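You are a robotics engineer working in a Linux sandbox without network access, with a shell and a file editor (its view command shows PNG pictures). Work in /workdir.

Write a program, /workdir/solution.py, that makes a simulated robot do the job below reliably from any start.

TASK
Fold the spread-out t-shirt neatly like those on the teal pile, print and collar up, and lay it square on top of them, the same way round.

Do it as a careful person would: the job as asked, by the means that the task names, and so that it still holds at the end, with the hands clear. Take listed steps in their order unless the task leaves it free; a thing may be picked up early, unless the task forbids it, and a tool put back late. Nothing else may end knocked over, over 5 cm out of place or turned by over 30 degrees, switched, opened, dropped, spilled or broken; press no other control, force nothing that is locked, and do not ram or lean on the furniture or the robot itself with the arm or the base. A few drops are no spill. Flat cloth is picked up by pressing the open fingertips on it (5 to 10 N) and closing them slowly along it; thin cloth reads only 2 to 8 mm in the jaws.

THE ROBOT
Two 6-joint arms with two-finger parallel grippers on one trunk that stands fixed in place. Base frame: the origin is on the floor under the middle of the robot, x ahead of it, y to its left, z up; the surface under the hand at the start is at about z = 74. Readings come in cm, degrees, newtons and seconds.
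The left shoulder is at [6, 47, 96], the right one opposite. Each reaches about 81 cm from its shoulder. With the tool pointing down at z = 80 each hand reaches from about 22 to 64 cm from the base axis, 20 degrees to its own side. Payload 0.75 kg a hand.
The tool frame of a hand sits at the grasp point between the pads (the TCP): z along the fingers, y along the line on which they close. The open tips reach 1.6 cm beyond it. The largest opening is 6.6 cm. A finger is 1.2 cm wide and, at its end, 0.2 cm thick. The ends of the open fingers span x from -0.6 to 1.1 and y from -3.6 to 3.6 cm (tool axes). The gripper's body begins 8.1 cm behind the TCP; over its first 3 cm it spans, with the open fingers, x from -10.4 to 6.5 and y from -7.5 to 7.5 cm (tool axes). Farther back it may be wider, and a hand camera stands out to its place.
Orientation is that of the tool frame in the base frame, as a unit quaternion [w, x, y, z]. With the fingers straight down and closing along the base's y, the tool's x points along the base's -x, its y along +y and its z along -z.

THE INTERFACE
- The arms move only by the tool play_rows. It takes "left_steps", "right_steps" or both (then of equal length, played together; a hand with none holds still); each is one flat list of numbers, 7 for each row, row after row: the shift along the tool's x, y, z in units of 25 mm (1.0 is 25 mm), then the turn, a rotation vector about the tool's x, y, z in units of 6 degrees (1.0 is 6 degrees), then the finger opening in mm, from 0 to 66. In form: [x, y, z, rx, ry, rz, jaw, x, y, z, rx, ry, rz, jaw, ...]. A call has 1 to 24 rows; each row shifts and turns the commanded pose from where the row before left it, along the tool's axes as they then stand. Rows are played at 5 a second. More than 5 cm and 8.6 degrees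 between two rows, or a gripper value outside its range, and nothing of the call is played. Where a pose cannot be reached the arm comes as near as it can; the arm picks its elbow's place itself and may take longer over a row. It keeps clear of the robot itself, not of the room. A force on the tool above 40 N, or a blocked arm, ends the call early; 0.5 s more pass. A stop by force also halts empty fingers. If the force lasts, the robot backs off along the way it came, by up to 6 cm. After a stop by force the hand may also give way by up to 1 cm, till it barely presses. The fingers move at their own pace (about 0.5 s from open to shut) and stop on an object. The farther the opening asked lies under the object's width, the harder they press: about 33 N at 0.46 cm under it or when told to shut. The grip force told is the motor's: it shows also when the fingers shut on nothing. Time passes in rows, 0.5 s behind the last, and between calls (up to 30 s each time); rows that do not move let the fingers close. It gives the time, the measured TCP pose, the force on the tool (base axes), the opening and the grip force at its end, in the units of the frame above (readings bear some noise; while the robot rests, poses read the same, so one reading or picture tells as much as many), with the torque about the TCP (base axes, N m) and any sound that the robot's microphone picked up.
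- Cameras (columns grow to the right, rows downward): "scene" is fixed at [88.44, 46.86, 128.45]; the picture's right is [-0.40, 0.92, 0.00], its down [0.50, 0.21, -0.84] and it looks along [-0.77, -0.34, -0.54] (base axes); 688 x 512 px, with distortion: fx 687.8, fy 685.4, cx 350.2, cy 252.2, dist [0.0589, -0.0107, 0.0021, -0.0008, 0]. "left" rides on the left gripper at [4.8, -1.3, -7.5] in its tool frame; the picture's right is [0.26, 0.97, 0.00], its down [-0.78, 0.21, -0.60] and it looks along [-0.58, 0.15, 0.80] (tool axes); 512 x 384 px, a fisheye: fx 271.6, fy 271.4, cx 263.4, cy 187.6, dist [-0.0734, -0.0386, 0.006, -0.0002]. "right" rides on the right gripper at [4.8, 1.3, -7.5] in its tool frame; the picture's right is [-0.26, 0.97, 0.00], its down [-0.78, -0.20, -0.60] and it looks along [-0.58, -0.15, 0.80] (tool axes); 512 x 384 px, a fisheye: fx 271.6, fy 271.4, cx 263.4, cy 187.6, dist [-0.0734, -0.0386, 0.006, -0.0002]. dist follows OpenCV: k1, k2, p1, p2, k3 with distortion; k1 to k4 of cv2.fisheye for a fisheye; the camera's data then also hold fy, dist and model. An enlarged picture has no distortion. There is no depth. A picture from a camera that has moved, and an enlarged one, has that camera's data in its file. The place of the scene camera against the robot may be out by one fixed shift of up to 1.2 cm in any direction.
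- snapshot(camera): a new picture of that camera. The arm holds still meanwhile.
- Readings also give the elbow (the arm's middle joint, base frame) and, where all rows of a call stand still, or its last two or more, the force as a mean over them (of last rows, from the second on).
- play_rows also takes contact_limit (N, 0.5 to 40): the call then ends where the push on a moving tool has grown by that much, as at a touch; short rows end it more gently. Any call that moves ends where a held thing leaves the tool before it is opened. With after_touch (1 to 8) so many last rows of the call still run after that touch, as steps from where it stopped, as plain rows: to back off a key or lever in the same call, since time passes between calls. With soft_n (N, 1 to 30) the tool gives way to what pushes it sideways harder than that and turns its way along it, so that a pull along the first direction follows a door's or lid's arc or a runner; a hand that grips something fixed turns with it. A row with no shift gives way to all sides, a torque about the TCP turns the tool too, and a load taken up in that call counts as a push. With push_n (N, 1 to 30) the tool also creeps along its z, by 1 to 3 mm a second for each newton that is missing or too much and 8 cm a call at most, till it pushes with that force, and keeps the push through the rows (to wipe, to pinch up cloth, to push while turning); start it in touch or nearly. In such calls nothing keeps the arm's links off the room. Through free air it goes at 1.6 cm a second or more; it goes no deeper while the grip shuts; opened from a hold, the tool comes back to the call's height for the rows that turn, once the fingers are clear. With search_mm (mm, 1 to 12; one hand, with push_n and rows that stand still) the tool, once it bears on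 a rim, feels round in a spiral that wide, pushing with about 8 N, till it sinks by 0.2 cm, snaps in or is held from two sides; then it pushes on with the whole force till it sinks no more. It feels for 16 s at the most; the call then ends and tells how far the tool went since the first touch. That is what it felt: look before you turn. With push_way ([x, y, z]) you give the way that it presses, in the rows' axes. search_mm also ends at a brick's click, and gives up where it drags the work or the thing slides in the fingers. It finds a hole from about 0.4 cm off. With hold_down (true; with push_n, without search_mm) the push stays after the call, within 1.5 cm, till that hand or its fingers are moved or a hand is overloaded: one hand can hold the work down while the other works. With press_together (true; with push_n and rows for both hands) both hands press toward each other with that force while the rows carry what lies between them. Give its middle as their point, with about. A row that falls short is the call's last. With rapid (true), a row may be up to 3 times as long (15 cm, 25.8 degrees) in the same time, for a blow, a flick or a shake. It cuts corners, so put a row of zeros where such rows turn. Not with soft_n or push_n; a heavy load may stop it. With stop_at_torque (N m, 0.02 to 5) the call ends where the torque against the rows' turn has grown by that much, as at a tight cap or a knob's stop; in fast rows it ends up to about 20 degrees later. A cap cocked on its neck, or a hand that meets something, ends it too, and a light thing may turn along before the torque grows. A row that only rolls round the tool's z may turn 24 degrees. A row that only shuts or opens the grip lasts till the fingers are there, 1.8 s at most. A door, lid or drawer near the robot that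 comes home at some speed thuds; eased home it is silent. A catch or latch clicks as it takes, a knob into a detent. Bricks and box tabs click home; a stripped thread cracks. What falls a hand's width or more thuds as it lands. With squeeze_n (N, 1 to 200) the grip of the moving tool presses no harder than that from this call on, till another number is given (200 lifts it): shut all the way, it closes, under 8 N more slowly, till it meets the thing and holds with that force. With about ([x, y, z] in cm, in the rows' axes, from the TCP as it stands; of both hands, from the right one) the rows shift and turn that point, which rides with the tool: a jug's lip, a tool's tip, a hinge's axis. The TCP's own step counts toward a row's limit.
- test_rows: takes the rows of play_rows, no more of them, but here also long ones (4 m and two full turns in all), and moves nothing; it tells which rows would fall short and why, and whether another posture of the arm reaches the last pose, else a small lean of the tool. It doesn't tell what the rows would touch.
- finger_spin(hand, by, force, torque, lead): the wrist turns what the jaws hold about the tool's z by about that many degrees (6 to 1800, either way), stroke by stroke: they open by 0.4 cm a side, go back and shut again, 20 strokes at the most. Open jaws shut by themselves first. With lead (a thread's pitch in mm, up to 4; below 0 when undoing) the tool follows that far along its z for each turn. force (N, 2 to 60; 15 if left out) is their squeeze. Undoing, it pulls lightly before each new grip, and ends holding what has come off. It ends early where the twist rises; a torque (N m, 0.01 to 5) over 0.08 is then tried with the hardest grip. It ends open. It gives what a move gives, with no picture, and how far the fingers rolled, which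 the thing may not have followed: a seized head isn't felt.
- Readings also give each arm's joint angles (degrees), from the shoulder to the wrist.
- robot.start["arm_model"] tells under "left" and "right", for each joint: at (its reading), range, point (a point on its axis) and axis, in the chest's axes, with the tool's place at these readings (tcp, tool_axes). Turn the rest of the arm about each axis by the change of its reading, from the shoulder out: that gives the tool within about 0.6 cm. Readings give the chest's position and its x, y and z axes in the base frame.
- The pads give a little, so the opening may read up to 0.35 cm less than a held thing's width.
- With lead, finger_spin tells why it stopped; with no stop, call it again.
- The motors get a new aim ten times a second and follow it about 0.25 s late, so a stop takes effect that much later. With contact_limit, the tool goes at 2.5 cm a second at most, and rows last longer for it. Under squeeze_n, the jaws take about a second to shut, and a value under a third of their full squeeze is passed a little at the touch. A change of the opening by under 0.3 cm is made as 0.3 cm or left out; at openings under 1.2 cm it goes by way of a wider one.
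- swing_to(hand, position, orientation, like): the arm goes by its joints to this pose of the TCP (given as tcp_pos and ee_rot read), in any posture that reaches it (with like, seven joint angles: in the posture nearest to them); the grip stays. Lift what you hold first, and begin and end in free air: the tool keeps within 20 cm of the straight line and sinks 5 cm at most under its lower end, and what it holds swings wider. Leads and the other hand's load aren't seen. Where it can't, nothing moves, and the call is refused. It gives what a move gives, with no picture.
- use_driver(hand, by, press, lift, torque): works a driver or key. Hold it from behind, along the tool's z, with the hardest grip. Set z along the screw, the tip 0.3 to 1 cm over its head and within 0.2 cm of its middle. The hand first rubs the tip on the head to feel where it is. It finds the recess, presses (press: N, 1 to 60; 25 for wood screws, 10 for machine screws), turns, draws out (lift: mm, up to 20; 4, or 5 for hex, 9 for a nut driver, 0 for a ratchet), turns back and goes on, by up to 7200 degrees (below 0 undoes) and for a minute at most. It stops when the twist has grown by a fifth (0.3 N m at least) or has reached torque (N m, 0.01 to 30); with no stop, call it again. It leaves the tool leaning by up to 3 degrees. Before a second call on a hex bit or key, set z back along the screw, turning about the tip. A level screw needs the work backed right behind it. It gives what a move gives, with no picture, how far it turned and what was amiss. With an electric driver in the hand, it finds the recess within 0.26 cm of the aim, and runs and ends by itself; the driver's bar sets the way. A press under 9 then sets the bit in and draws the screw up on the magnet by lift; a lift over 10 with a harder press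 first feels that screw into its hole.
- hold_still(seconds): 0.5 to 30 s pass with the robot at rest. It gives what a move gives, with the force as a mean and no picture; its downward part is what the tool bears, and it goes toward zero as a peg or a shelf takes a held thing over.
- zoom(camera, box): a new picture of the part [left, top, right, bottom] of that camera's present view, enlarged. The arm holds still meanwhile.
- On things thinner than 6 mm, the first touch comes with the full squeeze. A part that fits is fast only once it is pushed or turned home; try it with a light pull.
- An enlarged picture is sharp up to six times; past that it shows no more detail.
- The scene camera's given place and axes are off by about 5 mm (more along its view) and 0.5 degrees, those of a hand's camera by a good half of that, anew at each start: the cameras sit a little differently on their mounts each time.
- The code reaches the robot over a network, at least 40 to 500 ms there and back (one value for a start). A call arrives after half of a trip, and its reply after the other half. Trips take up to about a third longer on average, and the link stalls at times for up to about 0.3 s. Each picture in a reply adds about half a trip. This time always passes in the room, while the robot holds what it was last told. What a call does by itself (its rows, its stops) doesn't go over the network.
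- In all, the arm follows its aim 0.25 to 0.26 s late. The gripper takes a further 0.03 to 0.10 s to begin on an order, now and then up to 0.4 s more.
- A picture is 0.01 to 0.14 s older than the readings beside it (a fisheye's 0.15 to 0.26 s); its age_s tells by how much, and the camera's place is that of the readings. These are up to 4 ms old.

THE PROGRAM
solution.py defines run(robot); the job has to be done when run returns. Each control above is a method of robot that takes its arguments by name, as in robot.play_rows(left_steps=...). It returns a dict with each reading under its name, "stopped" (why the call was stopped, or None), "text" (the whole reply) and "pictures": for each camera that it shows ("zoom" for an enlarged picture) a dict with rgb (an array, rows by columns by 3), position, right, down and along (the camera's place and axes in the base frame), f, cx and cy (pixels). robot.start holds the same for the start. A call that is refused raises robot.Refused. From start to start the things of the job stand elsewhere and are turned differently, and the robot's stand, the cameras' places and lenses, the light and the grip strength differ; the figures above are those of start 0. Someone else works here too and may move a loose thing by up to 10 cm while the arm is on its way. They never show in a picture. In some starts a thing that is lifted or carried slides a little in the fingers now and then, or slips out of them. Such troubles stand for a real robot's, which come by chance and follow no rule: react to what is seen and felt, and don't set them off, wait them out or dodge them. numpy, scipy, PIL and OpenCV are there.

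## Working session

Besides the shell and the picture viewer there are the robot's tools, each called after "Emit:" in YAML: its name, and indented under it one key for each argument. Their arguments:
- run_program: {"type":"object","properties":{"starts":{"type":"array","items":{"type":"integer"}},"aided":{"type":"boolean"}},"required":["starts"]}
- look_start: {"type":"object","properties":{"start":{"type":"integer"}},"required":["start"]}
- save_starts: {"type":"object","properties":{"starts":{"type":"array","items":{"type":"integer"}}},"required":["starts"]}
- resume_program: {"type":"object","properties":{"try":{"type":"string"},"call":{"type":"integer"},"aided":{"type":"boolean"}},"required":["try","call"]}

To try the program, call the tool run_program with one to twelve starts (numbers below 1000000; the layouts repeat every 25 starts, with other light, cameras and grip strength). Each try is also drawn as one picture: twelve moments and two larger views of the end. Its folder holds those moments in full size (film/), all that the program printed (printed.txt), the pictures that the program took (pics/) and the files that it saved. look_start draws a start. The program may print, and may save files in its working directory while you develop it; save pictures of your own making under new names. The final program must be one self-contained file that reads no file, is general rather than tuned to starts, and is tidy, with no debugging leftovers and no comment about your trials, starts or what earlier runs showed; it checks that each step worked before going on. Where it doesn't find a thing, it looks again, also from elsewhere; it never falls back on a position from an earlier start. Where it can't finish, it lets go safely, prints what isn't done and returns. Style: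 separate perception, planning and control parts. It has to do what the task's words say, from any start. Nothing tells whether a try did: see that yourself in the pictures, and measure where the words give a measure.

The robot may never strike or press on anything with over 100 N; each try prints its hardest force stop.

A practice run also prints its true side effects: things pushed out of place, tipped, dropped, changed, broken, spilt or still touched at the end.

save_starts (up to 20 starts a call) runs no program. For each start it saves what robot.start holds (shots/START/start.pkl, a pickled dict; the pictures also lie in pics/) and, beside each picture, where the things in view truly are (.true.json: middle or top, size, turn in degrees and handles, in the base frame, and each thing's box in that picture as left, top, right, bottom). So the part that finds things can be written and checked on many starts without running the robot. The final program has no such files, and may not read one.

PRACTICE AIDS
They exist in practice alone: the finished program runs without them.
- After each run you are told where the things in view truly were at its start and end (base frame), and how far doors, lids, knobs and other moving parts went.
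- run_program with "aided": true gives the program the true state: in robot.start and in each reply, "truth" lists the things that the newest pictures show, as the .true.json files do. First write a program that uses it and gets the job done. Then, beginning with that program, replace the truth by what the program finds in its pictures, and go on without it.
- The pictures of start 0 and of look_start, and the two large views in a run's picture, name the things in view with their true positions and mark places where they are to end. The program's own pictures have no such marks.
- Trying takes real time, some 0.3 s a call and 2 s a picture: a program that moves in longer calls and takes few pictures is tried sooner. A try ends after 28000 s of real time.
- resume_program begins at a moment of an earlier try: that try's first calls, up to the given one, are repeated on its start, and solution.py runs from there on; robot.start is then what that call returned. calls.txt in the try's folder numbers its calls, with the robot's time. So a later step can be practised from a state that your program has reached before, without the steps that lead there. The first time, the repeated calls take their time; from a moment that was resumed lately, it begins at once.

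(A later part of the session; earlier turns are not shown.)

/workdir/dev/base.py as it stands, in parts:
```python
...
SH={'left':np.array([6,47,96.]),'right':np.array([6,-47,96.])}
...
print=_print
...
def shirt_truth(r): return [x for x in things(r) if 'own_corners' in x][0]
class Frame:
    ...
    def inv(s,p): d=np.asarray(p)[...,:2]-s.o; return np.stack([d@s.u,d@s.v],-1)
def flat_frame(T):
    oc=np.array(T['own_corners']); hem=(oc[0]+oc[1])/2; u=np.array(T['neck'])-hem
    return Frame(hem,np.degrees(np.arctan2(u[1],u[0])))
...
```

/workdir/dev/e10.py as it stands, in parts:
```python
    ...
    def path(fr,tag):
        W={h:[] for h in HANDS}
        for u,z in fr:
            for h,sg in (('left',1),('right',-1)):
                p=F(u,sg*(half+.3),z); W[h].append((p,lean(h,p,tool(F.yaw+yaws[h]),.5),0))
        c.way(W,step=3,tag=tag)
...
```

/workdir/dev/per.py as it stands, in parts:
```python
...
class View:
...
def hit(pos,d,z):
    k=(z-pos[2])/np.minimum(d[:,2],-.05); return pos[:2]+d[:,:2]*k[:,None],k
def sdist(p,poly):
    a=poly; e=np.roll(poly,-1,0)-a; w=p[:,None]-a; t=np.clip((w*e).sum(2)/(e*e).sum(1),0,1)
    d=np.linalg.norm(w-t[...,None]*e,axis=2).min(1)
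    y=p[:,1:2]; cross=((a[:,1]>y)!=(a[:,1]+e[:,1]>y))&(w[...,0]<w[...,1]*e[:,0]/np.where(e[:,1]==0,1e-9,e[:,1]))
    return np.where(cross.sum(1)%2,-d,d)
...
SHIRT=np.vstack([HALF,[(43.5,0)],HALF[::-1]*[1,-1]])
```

View /workdir/pics/s.png

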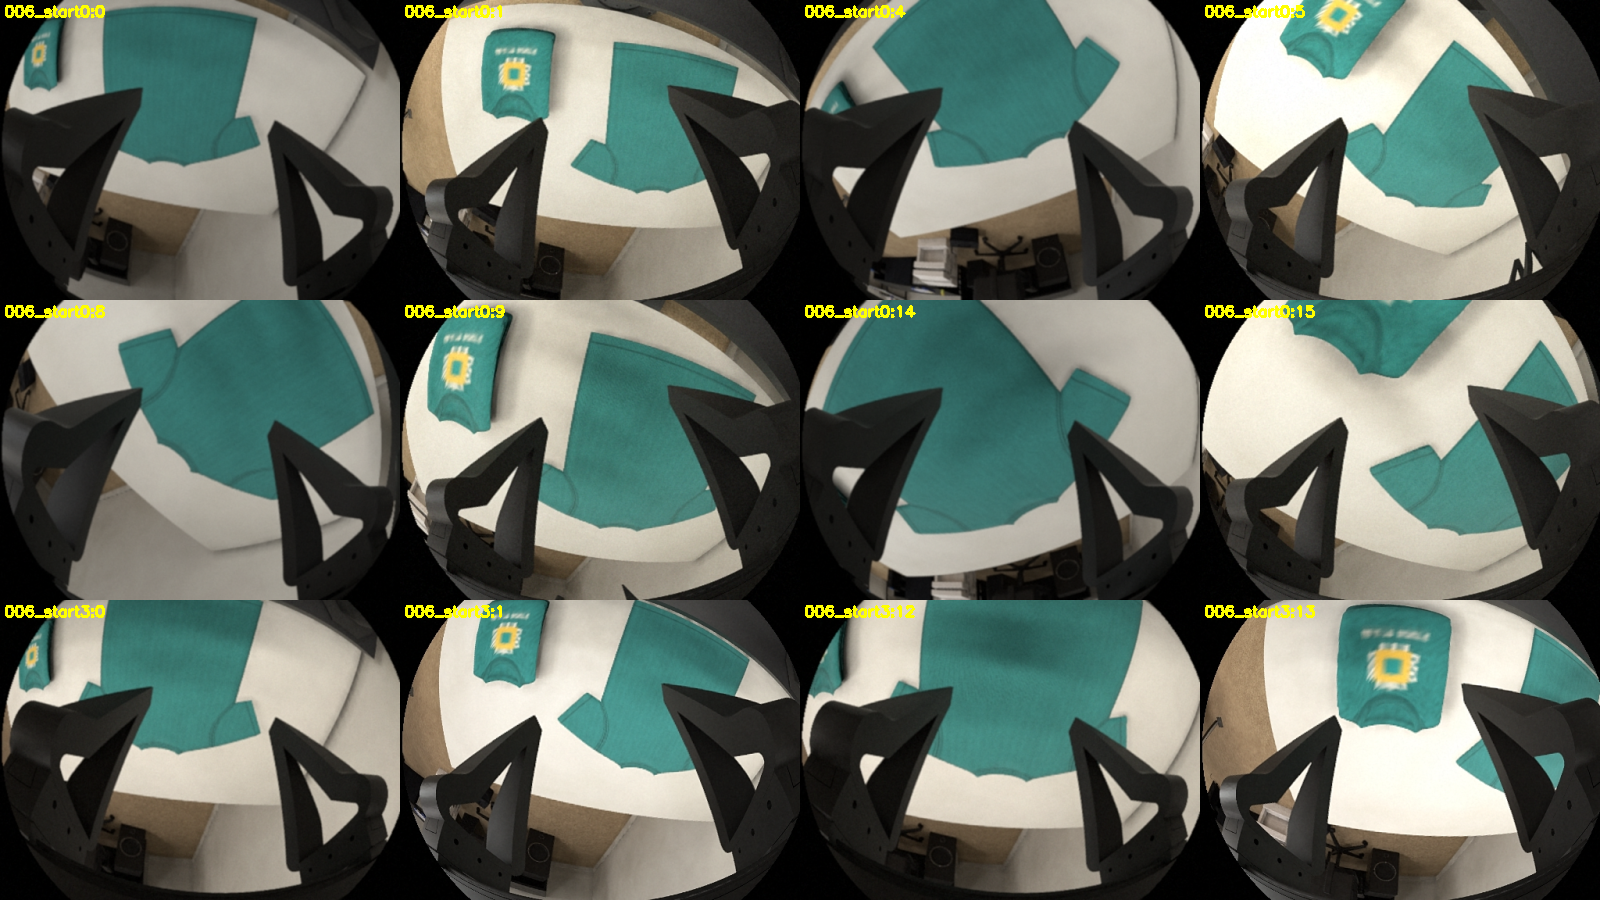

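View /workdir/pics/s2.png

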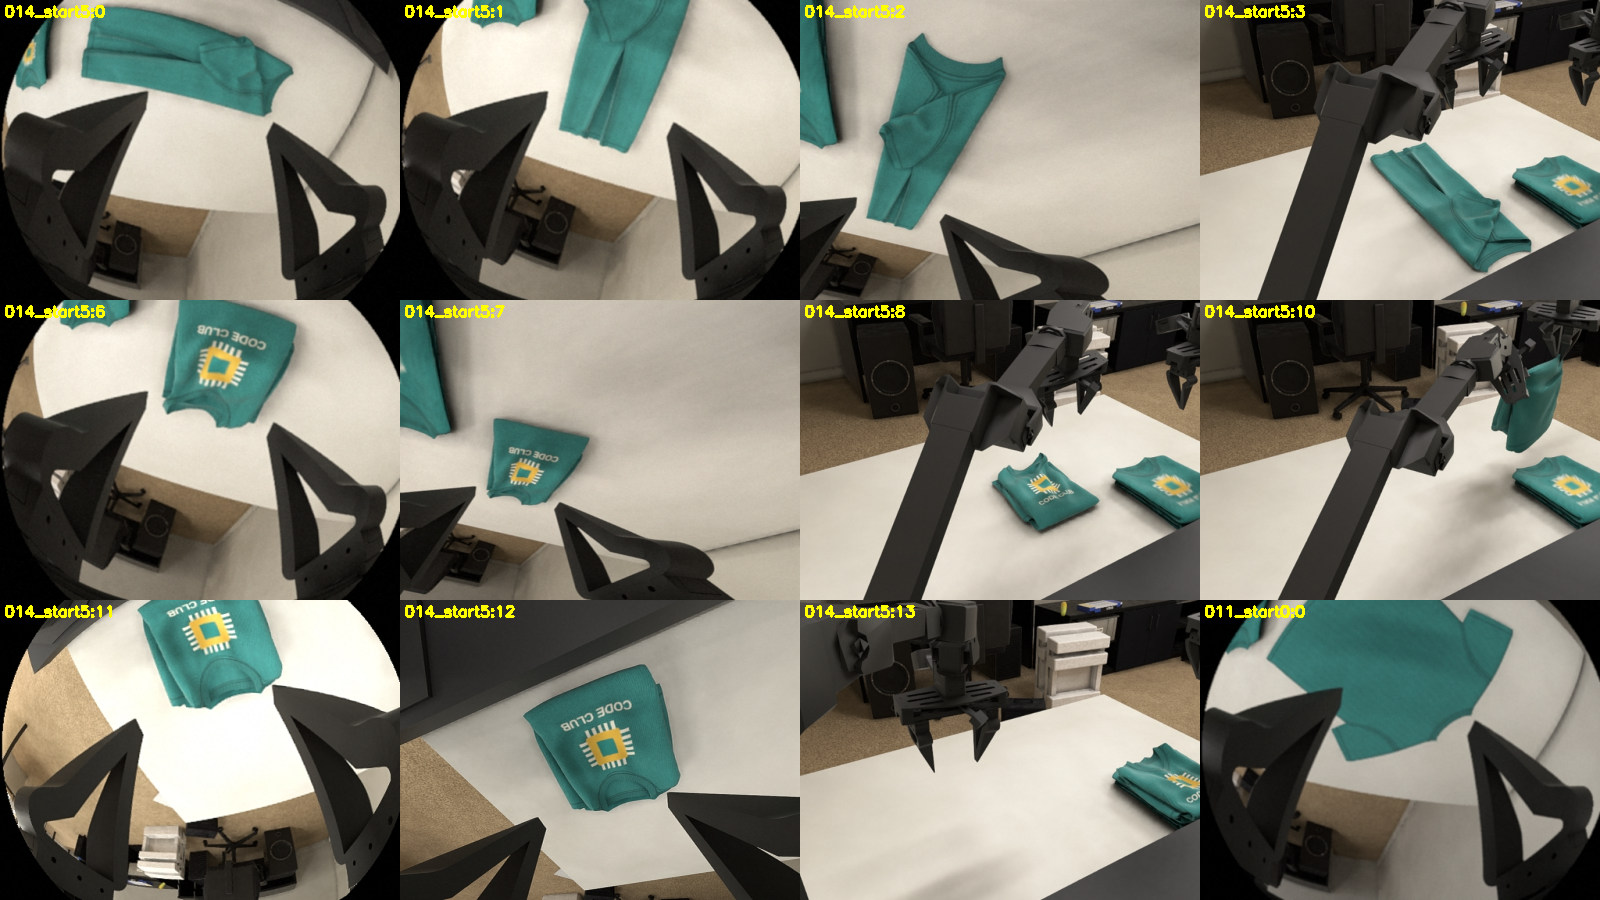

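```bash
cd /workdir; cat > dev/cal2.py <<'E'
import sys; sys.path.insert(0,'/workdir/dev')
from per import *
import base as B
np.set_printoptions(linewidth=200,suppress=True)
def orth(M): u,_,vt=np.linalg.svd(M); return u@vt
MP={'left':np.array([4.8,-1.3,-7.5]),'right':np.array([4.8,1.3,-7.5])}
MR={'left':orth(np.array([[.26,.97,0],[-.78,.21,-.6],[-.58,.15,.8]]).T),'right':orth(np.array([[-.26,.97,0],[-.78,-.2,-.6],[-.58,-.15,.8]]).T)}
def screws(h,tip,R,at):
    S=B.SH[h]; W=tip-21.6*R[:,2]; w=W-S; d=min(np.linalg.norm(w),60.4); b=np.arctan2(w[1],w[0]); pol=np.arccos(w[2]/np.linalg.norm(w))
    a1=pol-np.arccos((30.6**2+d*d-900)/(2*30.6*d)); o=np.array([np.cos(b),np.sin(b),0]); n=np.array([-np.sin(b),np.cos(b),0]); z=np.array([0,0,1.])
    E=S+30.6*(o*np.sin(a1)+z*np.cos(a1)); f=(W-E)/np.linalg.norm(W-E); a6=np.cross(f,R[:,2]); a6/=np.linalg.norm(a6)
    t2=((E-S)@o*.5+(W-S)@o*.5+(tip-S)@o*.5)/50; t4=((W-E)@o*.5+(tip-E)@o*.5)/30
    L=[(z,S,1),(n,S,1),(o,S,1),(n,E,1),(f,W,1),(a6,W,1),(R[:,2],W,1),(n,S,t2),(n,E,t4)]
    J=[np.r_[a*k,np.cross(np.radians(1)*a*k,at-c)] for a,c,k in L]
    J+=[np.r_[0,0,0,e] for e in np.eye(3)]
    return np.array(J).T
SD=np.r_[1,1,.3,1,2,2,3,.7,.7,.3,.3,.3, .3,.3,.3,.25,.25,.25]
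for s in (0,3,4,6,9,10):
    st,sh=pickle.load(open(f'/workdir/runs/006_start{s}/shots.pkl','rb'))[:2]
    T=B.shirt_truth(st); F=B.flat_frame(T)
    for h in B.HANDS:
        V=[]
        for cam,r in [(h,st)]+sh:
            if cam!=h: continue
            v=View(r['pictures'][cam]); R=v.R@MR[cam].T; tip=v.pos-R@MP[cam]+1.6*R[:,2]
            M=np.zeros((6,6)); M[:3,:3]=R; M[3:,3:]=R
            J=np.c_[screws(h,tip,R,v.pos),M]; d=v.dirs[v.dirs[:,2]<-.3][::2]; d=d[hit(v.pos,d,74)[0][:,1]>-10 if s in(0,) else hit(v.pos,d,74)[0][:,1]>-12]
            V.append((v,d,J,tip,R))
        def res(V,x):
            v,d,J,tip,R=V; e=J@x; dd=d@Rot.from_rotvec(np.radians(e[:3])).as_matrix().T; p,k=hit(v.pos+e[3:],dd,74.2)
            return sdist(F.inv(p),SHIRT),k
        x=np.zeros(len(SD))
        for sc in (4,1.5,.5,.25):
            f=lambda x:np.r_[np.concatenate([(lambda e:np.sign(e[0])*np.sqrt(np.log1p((e[0]/e[1]*40/sc)**2)))(res(v,x))*.3 for v in V]),x/SD]
            x=least_squares(f,x).x
        print(s,h,x.round(1)); print('    p80 cm',np.array([np.percentile(abs(res(v,x)[0]),80) if len(v[1]) else 0 for v in V]).round(2))
        print('    dtip',' '.join(str((screws(h,v[3],v[4],v[3])@x[:12])[3:].round(1)) for v in V[1:9]))
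E
time python3 dev/cal2.py
```

```text
0 left [-1.1 -0.3  0.2 -0.1  3.8  0.  -2.   0.  -0.2 -0.1 -0.2 -0.1 -0.1 -0.1 -0.   0.1 -0.1  0.1]
    p80 cm [0.25 0.21 0.23 0.28 0.28 0.22 0.26 0.12 0.36 0.23 0.27]
    dtip [0.4 0.3 0.2] [0.3 0.5 0.2] [0.2 0.3 0.3] [0.  0.4 0.2] [0.1 0.  0.3] [0.2 0.1 0.4] [0.3 0.1 0.3] [0.3 0.3 0.2]
0 right [-0.9 -0.9  0.   0.1  2.2 -0.1  2.6  0.1  0.1 -0.2 -0.3 -0.  -0.3 -0.1  0.   0.1  0.   0. ]
    p80 cm [0.13 0.2  0.22 0.27 0.24 0.19 0.35 0.21 0.21 0.24 0.16]
    dtip [-0.3 -0.4  0.6] [-0.5 -0.2  0.4] [-0.4 -0.3  0.6] [-0.2 -0.3  0.7] [-0.2 -0.3  0.6] [-0.4 -0.1  0.5] [-0.5 -0.1  0.4] [-0.2 -0.2  0.6]
3 left [-1.2 -0.9  0.   0.   3.7 -0.5  3.1  0.1 -0.1 -0.4  0.   0.2  0.  -0.1  0.1  0.2 -0.3 -0.2]
    p80 cm [0.21 0.2  0.3  0.22 0.36 0.26 0.31 0.16 0.22 0.24 0.23]
    dtip [0.2 0.3 0.7] [0.1 0.6 0.6] [0.  0.3 0.8] [-0.2  0.5  0.7] [-0.1 -0.   0.9] [-0.   0.1  1. ] [0.1 0.  0.8] [0.1 0.3 0.7]
3 right [ 0.2 -0.4  0.  -0.1 -1.3  1.3 -1.  -0.1  0.  -0.   0.1  0.  -0.2 -0.2 -0.  -0.1  0.2 -0. ]
    p80 cm [0.18 0.21 0.15 0.25 0.25 0.15 0.34 0.18 0.25 0.24 0.2 ]
    dtip [-0.  -0.6  0.5] [-0.1 -0.6  0.4] [-0.1 -0.6  0.5] [-0.2 -0.5  0.6] [ 0.1 -0.5  0.6] [-0.3 -0.5  0.4] [-0.1 -0.5  0.3] [-0.1 -0.4  0.5]
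4 left [-0.3 -0.2  0.2 -0.2  1.5  1.4 -2.   0.  -0.2  0.2 -0.  -0.1 -0.2 -0.2 -0.  -0.1  0.1  0.1]
    p80 cm [0.25 0.21 0.25 0.24 0.24 0.22 0.25 0.23 0.28 0.17 0.25]
    dtip [0.1 0.5 0.2] [-0.   0.5  0.2] [0.  0.5 0.3] [-0.2  0.4  0.3] [0.  0.5 0.2] [0.  0.4 0.3] [0.2 0.4 0.3] [0.1 0.4 0.2]
4 right [-0.1 -0.7  0.   0.1 -0.7  0.5  1.6 -0.2  0.  -0.2 -0.2 -0.  -0.2 -0.2  0.   0.1  0.1  0. ]
    p80 cm [ 0.11  0.19  0.07  0.29  0.2   0.23  0.61 14.16  0.3   0.3   0.2 ]
    dtip [-0.1 -0.7  0.7] [-0.3 -0.7  0.4] [-0.2 -0.7  0.6] [-0.2 -0.6  0.8] [-0.  -0.5  0.8] [-0.3 -0.6  0.5] [-0.2 -0.6  0.3] [-0.1 -0.5  0.7]
6 left [ 0.2 -0.4  0.2  0.6 -0.5 -0.5  2.9  0.1 -0.6 -0.2  0.1  0.2 -0.1  0.1  0.   0.4  0.1 -0.1]
    p80 cm [0.21 0.21 0.23 0.23 0.23 0.26 0.27 0.17 0.66 0.31 0.18]
    dtip [-0.2 -0.1  0.4] [-0.2 -0.1  0.4] [-0.2 -0.1  0.4] [-0.1 -0.1  0.4] [-0.1 -0.1  0.5] [-0.1 -0.1  0.4] [-0.1 -0.1  0.4] [-0.1 -0.   0.4]
6 right [-0.3 -0.4 -0.1  0.4  0.8 -1.   1.7 -0.   0.  -0.2 -0.2 -0.2 -0.1 -0.3  0.  -0.1  0.   0.2]
    p80 cm [0.17 0.25 0.12 0.27 0.33 0.29 0.31 0.18 0.33 0.28 0.23]
    dtip [-0.2  0.1 -0.1] [-0.2  0.1 -0.2] [-0.2  0.1 -0.1] [-0.1  0.  -0.1] [-0.2  0.1 -0.1] [-0.1  0.  -0.2] [-0.2  0.1 -0.2] [-0.1  0.  -0.1]
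9 left [-0.1  0.   0.2  0.1  0.8  1.   1.1 -0.1  0.   0.4 -0.  -0.2 -0.  -0.3  0.  -0.3  0.   0.2]
    p80 cm [0.19 0.2  0.22 0.22 0.23 0.21 0.25 0.21 0.24 0.17 0.22]
    dtip [ 0.2  0.4 -0.2] [ 0.1  0.4 -0.2] [ 0.1  0.4 -0.2] [ 0.   0.2 -0.2] [ 0.2  0.4 -0.2] [ 0.1  0.4 -0.2] [ 0.2  0.4 -0.2] [ 0.   0.4 -0.2]
9 right [-1.  -0.4  0.1  0.2  1.7  1.1  3.2 -0.2  0.1 -0.  -0.3 -0.1 -0.1 -0.1  0.1  0.  -0.2  0.1]
    p80 cm [ 0.15  0.18  8.65  0.25  0.22  0.2   0.42 14.52  0.3   0.24  0.22]
    dtip [-0.1 -0.9  0.2] [-0.4 -0.7  0.1] [-0.3 -0.8  0.2] [-0.2 -0.8  0.3] [-0.  -0.8  0.3] [-0.5 -0.6  0.1] [-0.5 -0.6 -0. ] [-0.3 -0.7  0.3]
10 left [ 0.3 -0.8 -0.1  0.3 -0.7  0.6 -1.2  0.1  0.   0.1  0.1  0.2 -0.  -0.1 -0.   0.1  0.  -0.1]
    p80 cm [0.21 0.17 0.15 0.23 0.24 0.24 0.33 0.14 0.18 0.18 0.23]
    dtip [-0.2  0.4  0.5] [-0.4  0.3  0.4] [-0.2  0.3  0.6] [-0.4  0.2  0.6] [-0.1  0.4  0.7] [-0.2  0.3  0.6] [-0.1  0.4  0.6] [-0.2  0.2  0.5]
10 right [-0.8 -1.   0.   0.6  1.8 -0.6 -4.5 -0.1  0.2 -0.2 -0.3 -0.2 -0.2 -0.3 -0.   0.1 -0.   0.1]
    p80 cm [0.23 0.24 0.26 0.27 0.28 0.17 0.41 0.25 0.3  0.26 0.2 ]
    dtip [-0.3 -0.4  0.4] [-0.5 -0.3  0.1] [-0.4 -0.4  0.3] [-0.2 -0.4  0.5] [-0.2 -0.3  0.5] [-0.5 -0.3  0.2] [-0.6 -0.2 -0. ] [-0.2 -0.3  0.4]
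real	0m13.281s
user	0m25.856s
sys	0m0.148s
```

```bash
cd /workdir; cut -c1-210 runs/011_start5/log.txt | sed -n 1,75p; cut -c1-210 runs/014_start5/log.txt | grep -v "^{" | sed -n 1,90p
```

```text
(40, 1, 0.7, 2.2, 2.2, 5) (50, 1.5, 13, 0, 78) (66, 2, 6, 19)
[1 t=2.6 real=3] hover 
    l p=[60.1 26.3 75.5] dp=[0.4 0.  0.5] dR=[-0.1 -0.6  0.4] F=[1.5, 0.0, 1.6] op=0.0 g=23.2 q=[21, 60, 0, 46, 0, 72, -28]
    r p=[27.3  2.7 75.9] dp=[0.1 0.5 0.9] dR=[ 0.7 -0.2 -0.3] F=[-0.1, 0.6, 1.8] op=0.0 g=23.4 q=[66, 50, 0, 66, 0, 63, 50]
[2 t=8.3 real=53] drag 
    l p=[47.4 35.7 74.4] dp=[ 0.8  0.1 -0.6] dR=[-0.3 -0.9 -0. ] F=[5.0, -0.9, 5.2] op=0.0 g=23.4 q=[15, 34, 0, 101, 0, 43, 30]
    r p=[55.  -4.2 74.5] dp=[-0.3  0.7 -0.5] dR=[0.4 0.2 0.2] F=[-1.7, -1.7, 2.6] op=0.0 g=23.6 q=[41, 63, 0, 44, 0, 53, -41]
[3 t=11.2 real=62] look 
    l p=[ 43.3  16.5 105.5] dp=[-0.4 -0.5 -0.5] dR=[ 0.7  0.5 -0.1] F=[-5.2, 3.6, -2.5] op=6.55 g=0.1 q=[39, 28, 0, 47, 0, 105, 39]
    r p=[ 29.4 -20.3  99. ] dp=[ 0.4 -0.3 -1. ] dR=[-0.1 -0.1 -0.1] F=[2.4, 2.7, 0.4] op=6.55 g=0.1 q=[48, 0, 0, 100, 0, 79, 14]
[4] snap left real=64
TRUE [[-0.4, -15.9], [0.7, 17.2], [35.5, 24.9], [34.0, -25.5], [43.5, -0.6]] z [74.2, 74.2, 74.2, 74.2, 74.2] top 74.7 open 1.0
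TRUE [[-0.0, -16.6], [0.0, 16.6], [34.6, 25.2], [34.6, -25.2], [43.3, 0.0]] z [74.2, 74.2, 74.2, 74.2, 74.2] top 74.7 open 1.0
[38.98564867 -3.5463527 ] 60.313875239556545
[5 t=14.6 real=68] hover 
    r p=[26.9  5.8 74.5] dp=[ 0.5 -0.3 -0.5] dR=[-0.5 -0.  -0.4] F=[-2.7, -5.4, 2.0] op=3.95 g=0.1 q=[68, 58, 0, 51, 0, 70, 8]
    l p=[34.  36.4 75.2] dp=[-0.1 -0.   0.2] dR=[ 0.2  0.3 -0.1] F=[0.9, 0.2, 1.4] op=4.0 g=0.1 q=[20, 18, 0, 131, 0, 30, 81]
[6 t=18.1 real=99] pinch 
    r p=[27.7  6.1 74.5] dp=[ 0.5  0.3 -0.5] dR=[ 0.3 -0.6 -0.2] F=[1.4, 6.1, 8.4] op=0.26 g=29.7 q=[67, 59, 0, 50, 0, 70, 7]
    l p=[35.  35.9 74.4] dp=[-0.4  0.1 -0.7] dR=[ 0.2  0.3 -0.1] F=[-3.7, 1.7, 7.9] op=0.29 g=29.9 q=[21, 20, 0, 129, 0, 30, 81]
TRUE [[-0.1, -15.4], [1.2, 14.7], [33.1, 24.2], [34.4, -24.5], [43.3, 0.7]] z [74.2, 74.8, 75.0, 74.2, 74.2] top 75.7 open 1.0
[7 t=21.3 real=130] carry 
    r p=[34.8  1.1 77.5] dp=[-0.  -0.3 -0.3] dR=[-0.5  0.2 -0.3] F=[0.0, -0.8, 0.9] op=0.26 g=30.2 q=[59, 54, 0, 54, 0, 72, 0]
    l p=[56.7 23.6 77.2] dp=[-0.2  0.2 -0.6] dR=[ 0.5  0.8 -0. ] F=[-5.7, 2.3, 1.6] op=0.29 g=30.5 q=[24, 54, 0, 54, 0, 71, 85]
[8 t=23.2 real=154] lay 
    r p=[39.2 -1.6 76.3] dp=[ 0.1 -0.7 -0.4] dR=[-0.6  0.4 -0.6] F=[-5.2, -5.4, 0.4] op=2.47 g=0.0 q=[53, 56, 0, 53, 0, 71, -5]
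    l p=[62.2 20.7 76.2] dp=[-0.1  0.5 -0.7] dR=[0.4 1.2 0.3] F=[-7.2, 2.4, 0.6] op=2.5 g=0.0 q=[25, 67, 0, 32, 0, 74, 85]
[9 t=26.0 real=165] look 
    l p=[ 43.9  19.8 104.3] dp=[ 0.2 -0.2 -1.7] dR=[1.  1.7 0.5] F=[0.2, 0.2, -2.4] op=6.58 g=0.0 q=[35, 24, 0, 56, 0, 101, 36]
    r p=[ 29.4 -20.4  99.4] dp=[ 0.4 -0.4 -0.6] dR=[-0.5  0.7  0.2] F=[2.3, 3.1, 0.6] op=6.58 g=0.1 q=[48, 0, 0, 99, 0, 81, 13]
[10] snap left real=167
TRUE [[-0.2, -15.5], [0.2, 3.2], [32.9, -6.3], [34.5, -24.0], [43.0, 1.5]] z [74.2, 75.1, 76.0, 74.2, 74.2] top 76.9 open 0.77
TRUE [[0.0, -16.6], [0.6, 2.2], [33.2, -7.7], [34.7, -25.3], [43.3, 0.0]] z [74.2, 75.1, 76.0, 74.2, 74.2] top 76.9 open 0.77
[12 t=29.4 real=176] hover 
    l p=[50.7 29.6 75.4] dp=[ 0.1 -0.1  0. ] dR=[ 0.   0.1 -0. ] F=[-0.7, 0.5, 1.5] op=0.0 g=23.7 q=[21, 40, 0, 86, 0, 53, -18]
    r p=[35.9  0.5 75.4] dp=[ 0.  -0.7 -0. ] dR=[-0.9  0.9 -0.5] F=[-4.1, -5.6, 1.8] op=0.0 g=23.2 q=[57, 57, 0, 53, 0, 71, 8]
[13 t=33.8 real=258] drag 
    l p=[30.  30.2 74.6] dp=[ 0.8 -0.2 -0.8] dR=[-0.4 -0.4  0.1] F=[3.9, -1.5, 5.0] op=0.0 g=23.3 q=[35, 18, 0, 133, 0, 27, 18]
    r p=[27.6 -2.7 74.6] dp=[ 0.8 -0.1 -0.8] dR=[ 0.1 -0.2 -1. ] F=[4.9, 5.8, 5.3] op=0.0 g=23.3 q=[64, 43, 0, 82, 0, 53, -7]
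[14 t=36.4 real=272] look 
    l p=[ 33.3  17.1 105.5] dp=[-0.4  0.1 -0.5] dR=[ 0.9  0.6 -0.2] F=[-2.3, 2.7, -1.7] op=6.58 g=0.0 q=[47, 10, 0, 75, 0, 96, 47]
    r p=[ 28.8 -20.1  99.5] dp=[-0.2 -0.1 -0.5] dR=[-1.   0.9  1.3] F=[1.4, 1.1, -1.2] op=6.6 g=0.0 q=[49, 0, 0, 99, 0, 81, 13]
[15] snap left real=274
TRUE [[-0.3, -17.6], [-0.2, 1.4], [32.8, -8.2], [34.4, -25.8], [42.9, -0.4]] z [74.2, 75.2, 76.0, 74.2, 74.2] top 76.9 open 0.77
TRUE [[0.0, -16.7], [0.2, 2.4], [33.2, -7.5], [34.6, -25.2], [43.3, 0.2]] z [74.2, 75.2, 76.0, 74.2, 74.2] top 76.9 open 0.77
[31.42103829 -6.02635562] 84.52949478461714
[16 t=40.5 real=280] hover 
    r p=[46.5 -5.  74.9] dp=[-0.8  0.4 -0.1] dR=[-0.3  0.5  0.5] F=[0.1, 0.5, 1.6] op=4.0 g=0.1 q=[46, 63, 0, 40, 0, 76, -39]
    l p=[57.7 24.  74.7] dp=[-0.7  0.1 -0.3] dR=[0.4 0.7 0.2] F=[0.0, -0.4, 1.1] op=3.98 g=0.0 q=[24, 58, 0, 51, 0, 71, -71]
[17 t=44.1 real=321] pinch 
    r p=[46.3 -5.1 74.4] dp=[-0.3  0.5 -0.7] dR=[0.2 0.2 1. ] F=[7.6, 7.2, 7.3] op=0.31 g=30.1 q=[46, 62, 0, 43, 0, 73, -39]
    l p=[57.4 24.  74.4] dp=[-0.3  0.2 -0.7] dR=[0.2 0.2 0. ] F=[7.7, -2.4, 7.0] op=0.57 g=3.5 q=[24, 57, 0, 54, 0, 68, -71]
TRUE [[0.3, -15.5], [0.1, 0.7], [33.0, -9.3], [34.5, -24.1], [43.0, -1.6]] z [74.3, 75.3, 75.9, 74.4, 74.2] top 76.8 open 0.73
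[18 t=47.2 real=349] carry 
    r p=[37.1 -4.8 77.3] dp=[-0.6 -0.4 -1.2] dR=[-1.4  1.   0.2] F=[2.9, 5.3, -1.6] op=0.31 g=30.0 q=[53, 47, 0, 68, 0, 65, -32]
    l p=[31.9 26.5 78.8] dp=[-0.3  0.1  0.3] dR=[0.1 0.2 0.2] F=[1.8, -0.3, 1.5] op=0.55 g=2.9 q=[38, 15, 0, 124, 0, 40, -57]
[19 t=49.2 real=366] lay 
    r p=[32.7 -4.2 76.4] dp=[-0.5 -0.6 -1.6] dR=[-2.   1.1  0.2] F=[3.6, 5.7, -1.9] op=2.52 g=0.0 q=[58, 44, 0, 75, 0, 62, -27]
    l p=[26.4 27.  77. ] dp=[-0.2  0.2 -0. ] dR=[0.7 0.8 0.2] F=[2.6, -3.1, -2.6] op=2.55 g=0.1 q=[44, 13, 0, 133, 0, 33, -50]
[20 t=52.7 real=374] look 
    l p=[ 28.4  18.2 105.5] dp=[-0.4  0.2 -0.5] dR=[ 0.6  0.2 -0.3] F=[-1.5, 2.8, -2.6] op=6.55 g=0.1 q=[52, 1, 0, 86, 0, 92, 51]
    r p=[ 28.8 -19.6  99.5] dp=[-0.2  0.4 -0.5] dR=[-0.6  0.4  0.2] F=[2.6, 2.8, 0.5] op=6.6 g=0.1 q=[50, 0, 0, 98, 0, 81, 15]
[21] snap left real=375
[22] snap scene real=377
TRUE [[-0.2, -3.4], [-0.1, 1.0], [32.7, -7.3], [32.4, 6.3], [42.8, -1.9]] z [75.9, 75.3, 76.0, 77.0, 74.2] top 77.0 open 0.48
{'name': 'spread teal t-shirt', 'centre': [35.1, 16.1, 74.7], 'corners': [[44.5, 35.6, 74.7], [32.2, 38.6, 74.2], [24.1, -5.3, 75.2], [41.1, -7.2, 75.3]], 'top_z': 77.0, 'own_corners': [[34.8, -6.6, 75.9], [30.
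[[43.1 -6.3]
 [44.4  6.3]
 [-0.2  8.6]
 [ 0.2 -8.6]]
[24 t=56.5 real=382] hover 
    l p=[38.  34.5 75.5] dp=[-0.  -0.3  0.3] dR=[-0.1  0.  -0.2] F=[0.6, -0.6, 2.4] op=4.97 g=0.0 q=[21, 22, 0, 122, 0, 35, 13]
[25 t=60.0 real=412] pinch 
    l p=[37.7 34.  74.4] dp=[-0.2  0.1 -0.8] dR=[ 0.   0.3 -0. ] F=[-2.1, 2.5, 5.4] op=0.0 g=23.1 q=[22, 24, 0, 122, 0, 34, 14]
TRUE [[0.7, -2.0], [0.9, 2.3], [34.0, -4.9], [33.2, 8.8], [43.6, 0.9]] z [75.9, 75.3, 75.8, 76.9, 74.2] top 76.9 open 0.47
[1] snap left real=1
[2 t=57.7 real=6] hover 
    l p=[40.7 29.5 76.6] dp=[ 0.2 -0.6  0.7] dR=[-0.5 -0.   0.1] F=[0.9, -0.1, 1.7] op=0.0 g=21.9 q=[26, 26, 0, 111, 0, 42, -57]
    r p=[29.1  4.2 76.8] dp=[ 0.2 -0.1  0.9] dR=[ 0.3 -0.1  0.1] F=[0.9, 0.4, 0.9] op=0.0 g=23.5 q=[65, 54, 0, 55, 0, 69, 70]
[3 t=63.2 real=40] drag 
    l p=[33.2  8.8 74.7] dp=[ 0.5  0.  -1.2] dR=[-0.1 -0.2  0. ] F=[-0.9, 3.8, 5.9] op=0.0 g=22.6 q=[54, 39, 0, 90, 0, 50, 59]
    r p=[58.5 -3.2 74.8] dp=[-0.4  0.7 -1.1] dR=[ 1.  -0.1  0.4] F=[-5.5, -3.5, 5.3] op=0.0 g=23.1 q=[39, 64, 0, 44, 0, 42, -44]
[4 t=64.8 real=53] drag 
    l p=[31.5  3.1 74.8] dp=[ 0.  -0.1  0. ] dR=[-0.1 -0.2  0.2] F=[-1.4, 5.2, 4.7] op=0.0 g=22.3 q=[59, 45, 0, 77, 0, 56, 73]
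    r p=[59.2 -4.6 74.6] dp=[-0.3  0.5 -0.1] dR=[ 0.2 -0.2  0.5] F=[-2.6, 1.6, 6.3] op=0.0 g=23.2 q=[38, 64, 0, 43, 0, 44, -55]
[5 t=65.9 real=61]  
    l p=[31.4  3.3 80. ] dp=[-0.2  0.2 -1.8] dR=[1.8 1.1 0.1] F=[0.5, 0.0, -2.0] op=0.0 g=22.4 q=[59, 41, 0, 74, 0, 66, 73]
    r p=[59.5 -6.6 78.8] dp=[ 0.3 -2.  -2.8] dR=[-1.9  2.2 -1.3] F=[-0.2, -0.6, -1.6] op=0.0 g=23.1 q=[37, 60, 0, 43, 0, 51, -55]
[6 t=69.5 real=65] yaw 
    l p=[ 40.1  -0.3 101.5] dp=[-0.2 -0.3 -2.5] dR=[2.3 2.1 0.3] F=[0.8, -1.6, -0.7] op=6.6 g=0.1 q=[54, 42, 0, 30, 0, 94, 54]
    r p=[ 29.8 -24.5  99.9] dp=[ 0.8 -0.5 -0.1] dR=[-0.9  0.3 -0.8] F=[3.4, 2.6, 0.6] op=6.6 g=0.1 q=[43, -4, 0, 103, 0, 81, 44]
[7] snap left real=67
[9] snap scene real=70
TRUE [[0.3, 0.8], [0.5, 5.1], [33.3, -3.8], [32.9, 9.8], [43.4, 1.8]] z [75.8, 75.3, 75.7, 77.0, 74.2] top 77.0 open 0.47
[68.55 -2.95] 177.311108689146 43.69811208736597
[10 t=73.4 real=73] yaw 
    l p=[26.5  5.7 87. ] dp=[-0.3 -0.2 -1. ] dR=[ 1.5  0.8 -0. ] F=[2.6, -4.6, -1.0] op=4.0 g=0.1 q=[59, 23, 0, 92, 9, 60, 123]
    r p=[26.8 -8.8 87.8] dp=[ 0.7 -0.9 -0.2] dR=[-1.6  0.5 -0.9] F=[-2.0, -3.0, 0.7] op=3.98 g=0.0 q=[57, 17, 0, 99, 8, 58, 127]
[11 t=75.2 real=76] hover 
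    l p=[26.4  5.6 75.3] dp=[-0.4 -0.3  0.1] dR=[ 0.3  0.1 -0. ] F=[0.0, 0.0, 1.4] op=4.0 g=0.1 q=[60, 35, 0, 98, 12, 41, 118]
    r p=[27.2 -8.4 75.4] dp=[ 1.1 -0.5  0.2] dR=[-0.6 -0.1 -0.9] F=[-0.5, 0.7, 2.2] op=3.98 g=0.1 q=[57, 31, 0, 104, 11, 38, 122]
[12 t=89.3 real=223] pinch 
    l p=[27.2  5.5 74.8] dp=[-0.6 -0.8 -0.5] dR=[-0.6 -0.1 -0.1] F=[-2.7, 2.5, 8.4] op=0.62 g=4.3 q=[59, 36, 0, 97, 12, 40, 117]
    r p=[26.7 -7.7 74.6] dp=[ 1.  -0.3 -0.6] dR=[-0.3 -0.5 -1.4] F=[-2.2, -2.3, 8.4] op=0.23 g=29.7 q=[58, 33, 0, 104, 11, 36, 124]
[13] snap scene real=230
[14 t=92.0 real=250] raise 
    l p=[27.5  6.8 93.2] dp=[ 0.1  0.6 -1.8] dR=[2.  1.6 0. ] F=[-0.1, -0.4, -3.0] op=0.21 g=29.8 q=[57, 18, 0, 86, 8, 71, 122]
    r p=[26.5 -8.2 93.3] dp=[-0.2 -0.  -1.7] dR=[-1.8  1.7  0.3] F=[1.1, 1.7, -3.1] op=0.23 g=29.8 q=[58, 15, 0, 92, 8, 69, 127]
[15] snap scene real=253
TRUE [[11.6, -1.6], [11.4, 2.8], [37.9, -5.7], [32.9, 5.0], [42.3, 0.8]] z [75.9, 75.3, 85.4, 83.3, 93.3] top 94.5 open 0.36
hem 11.534937687748132
[16 t=97.0 real=282] over 
    l p=[54.2  5.  77.8] dp=[-0.2  0.1 -0.7] dR=[ 0.7  0.6 -0.1] F=[1.1, -1.5, 1.7] op=0.21 g=29.8 q=[37, 65, 0, 32, 10, 70, 101]
    r p=[53.2 -9.4 77.6] dp=[-0.5  0.  -0.9] dR=[-0.9  1.3  0.4] F=[-4.3, -3.0, 1.4] op=0.23 g=29.9 q=[35, 66, 0, 29, 9, 82, 106]
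[17 t=99.1 real=300] lay 
    l p=[58.9  5.1 75.5] dp=[-0.6  0.6 -2.5] dR=[1.7 2.2 0.4] F=[6.3, -3.6, -1.7] op=2.5 g=0.2 q=[34, 68, 0, 34, 13, 55, 95]
    r p=[58.8 -9.9 76.9] dp=[-0.4 -0.2 -1.2] dR=[-1.   1.4  0.2] F=[-0.3, -0.1, 1.3] op=2.55 g=0.0 q=[31, 68, 0, 29, 11, 69, 100]
[18 t=100.2 real=309]  
    l p=[59.   5.  81.1] dp=[-0.5  0.5 -3.8] dR=[2.  2.9 0.3] F=[-0.2, -0.5, -1.7] op=2.5 g=0.0 q=[34, 65, 0, 29, 12, 64, 97]
    r p=[ 58.5 -10.1  81.7] dp=[-0.7 -0.3 -3.4] dR=[-1.7  3.   0.5] F=[-0.2, -0.1, -2.0] op=2.55 g=0.1 q=[31, 62, 0, 31, 11, 73, 100]
[19 t=103.4 real=318] yaw 
    l p=[41.6 -1.6 96.9] dp=[ 0.2  0.3 -3.1] dR=[2.5 2.1 0.4] F=[0.2, -0.6, -2.6] op=6.6 g=0.2 q=[53, 47, 0, 31, 0, 88, 54]
    r p=[ 29.6 -23.9  99.4] dp=[ 0.6  0.1 -0.6] dR=[-0.7  1.  -0.2] F=[2.8, 2.2, 0.1] op=6.58 g=0.1 q=[44, -3, 0, 104, 0, 80, 44]
[20] snap left real=319
[22] snap scene real=322
TRUE [[11.5, -1.8], [11.4, 2.7], [19.9, -6.1], [27.8, -8.2], [11.2, 2.3]] z [75.3, 75.2, 75.9, 74.6, 75.3] top 78.0 open 0.26
[57.25 -2.5 ] 181.14863365586547 19.954009622128584 [[-0.1  8.3]
 [ 0.1 -8.3]
 [20.1 -8.3]
 [19.8  8.3]]
[23 t=107.6 real=326] yaw 
    l p=[38.5  4.5 85.8] dp=[ 0.1  0.4 -2.2] dR=[ 2.4  1.5 -0.3] F=[5.0, -6.1, -1.6] op=5.46 g=0.1 q=[48, 38, 0, 67, 10, 70, 116]
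    r p=[ 38.3 -10.2  87.2] dp=[-0.3 -0.4 -0.8] dR=[-1.2  1.   0.6] F=[-3.0, -2.9, 0.2] op=5.49 g=0.0 q=[43, 29, 0, 82, 12, 66, 107]
[24 t=109.3 real=331] hover 
    l p=[38.5  4.2 75.9] dp=[ 0.1  0.2 -0.3] dR=[0.8 0.4 0.1] F=[1.2, -0.9, 1.2] op=5.46 g=0.1 q=[48, 46, 0, 74, 12, 55, 113]
    r p=[38.6 -9.7 76. ] dp=[-0.   0.  -0.2] dR=[-0.3  0.3 -0. ] F=[0.8, 0.3, 1.5] op=5.49 g=0.1 q=[44, 40, 0, 87, 14, 49, 103]
[25 t=112.8 real=383] pinch 
    l p=[39.   3.7 75.4] dp=[-0.  -0.1 -0.9] dR=[ 0.1 -0.1  0.2] F=[-2.4, 2.7, 7.2] op=0.86 g=11.2 q=[48, 47, 0, 72, 12, 54, 113]
    r p=[39.  -9.3 75. ] dp=[-0.4  0.5 -1.3] dR=[-0.   0.4  0.2] F=[-3.5, -2.8, 8.6] op=0.86 g=8.0 q=[44, 42, 0, 85, 15, 49, 103]
[26] snap scene real=389
[27 t=119.1 real=433] lift 
    l p=[ 45.6 -16.2 101.5] dp=[ 0.3  0.  -1.7] dR=[1.4 0.9 0. ] F=[1.8, -2.5, 1.3] op=0.75 g=8.3 q=[54, 54, 0, 26, 17, 46, 115]
    r p=[ 45.8 -30.3 101.9] dp=[ 0.2  0.3 -1.3] dR=[-0.3  1.8  0.7] F=[4.9, 2.2, 0.1] op=0.83 g=6.3 q=[22, 15, 0, 74, 0, 92, 90]
[28 t=120.7 real=442] lift 
    l p=[ 45.2 -18.  101.3] dp=[ 0.2  0.1 -1.9] dR=[1.8 1.4 0.2] F=[-4.3, 4.2, -0.9] op=0.75 g=7.9 q=[55, 55, 0, 25, 18, 41, 114]
    r p=[ 45.6 -31.9 101.9] dp=[ 0.4  0.5 -1.3] dR=[-0.2  1.8  0.4] F=[4.7, 3.9, 0.4] op=0.83 g=6.9 q=[26, 14, 0, 76, -11, 91, 94]
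[29] snap scene real=445
TRUE [[-12.6, -3.2], [-14.8, 5.4], [-14.3, -6.8], [-10.6, -10.9], [-14.4, -0.7]] z [82.4, 83.9, 89.7, 98.5, 83.7] top 103.6 open 0.1
[30 t=126.6 real=475] down 
    l p=[ 25.2 -19.9  84.3] dp=[ 0.   0.2 -0.6] dR=[ 0.6  0.3 -0.2] F=[0.9, -5.4, 1.0] op=0.75 g=7.6 q=[71, 61, 0, 32, 10, 57, 137]
    r p=[ 25.6 -34.5  84.6] dp=[ 0.1 -0.  -0.3] dR=[-0.1  1.   0.3] F=[2.6, 4.6, -0.9] op=0.83 g=6.5 q=[21, -8, 0, 142, 16, 48, 78]
[31 t=128.3 real=488] down 
    l p=[ 23.1 -20.1  80.5] dp=[ 0.1  0.3 -0.7] dR=[ 0.6  0.3 -0. ] F=[-2.1, 4.3, 2.1] op=0.75 g=7.9 q=[73, 65, 0, 32, 9, 55, 139]
    r p=[ 23.5 -34.8  81.1] dp=[ 0.2  0.  -0.1] dR=[0.2 0.1 0.3] F=[1.4, 4.3, 0.5] op=0.83 g=6.9 q=[22, -5, 0, 149, 20, 37, 74]
TRUE [[-7.7, -3.4], [-7.4, 5.3], [-1.0, -5.8], [8.7, -9.8], [-7.5, -0.2]] z [79.0, 79.7, 80.2, 77.4, 79.0] top 82.9 open 0.26
[32 t=130.2 real=501] lay 
    l p=[ 23.2 -20.3  79.7] dp=[ 0.7  0.6 -1.5] dR=[1.2 0.6 0.6] F=[3.4, -6.7, 2.1] op=4.45 g=0.0 q=[73, 65, 0, 32, 9, 54, 140]
    r p=[ 22.8 -35.1  80.5] dp=[ 0.3 -0.2 -0.3] dR=[-0.3  0.4  0.2] F=[2.9, 2.0, -2.2] op=4.52 g=0.1 q=[22, -5, 0, 150, 20, 36, 74]
[33 t=131.5 real=509]  
    l p=[ 23.2 -20.4  87.4] dp=[-0.2  0.4 -1.8] dR=[ 1.2  0.6 -0.3] F=[-1.3, 2.6, 0.6] op=4.47 g=0.1 q=[73, 67, 0, 13, 8, 71, 142]
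    r p=[ 23.3 -35.2  88.1] dp=[-0.2 -0.3 -0.7] dR=[-0.6  1.2  0.4] F=[0.6, 0.5, -2.7] op=4.52 g=0.0 q=[21, -18, 0, 143, 14, 57, 82]
    >> left hand out of reach, approached as far as the arm can: row 2 (row 2: joint 2 at its end (1 is at the shoulder); short by 0.9 cm and 0.0 degrees)
[34 t=134.9 real=511] yaw 
    l p=[33.5 24.7 99.3] dp=[ 0.5 -0.3 -0.7] dR=[-0.2  0.3  0.3] F=[3.7, -1.7, 0.7] op=6.6 g=0.0 q=[38, 0, 0, 99, 0, 80, 39]
    r p=[ 30.1 -27.7 104.1] dp=[-0.  -0.2  0.1] dR=[ 0.1 -0.5 -0.8] F=[-2.2, -1.6, -2.3] op=6.58 g=0.0 q=[38, -9, 0, 101, 0, 87, 39]
```

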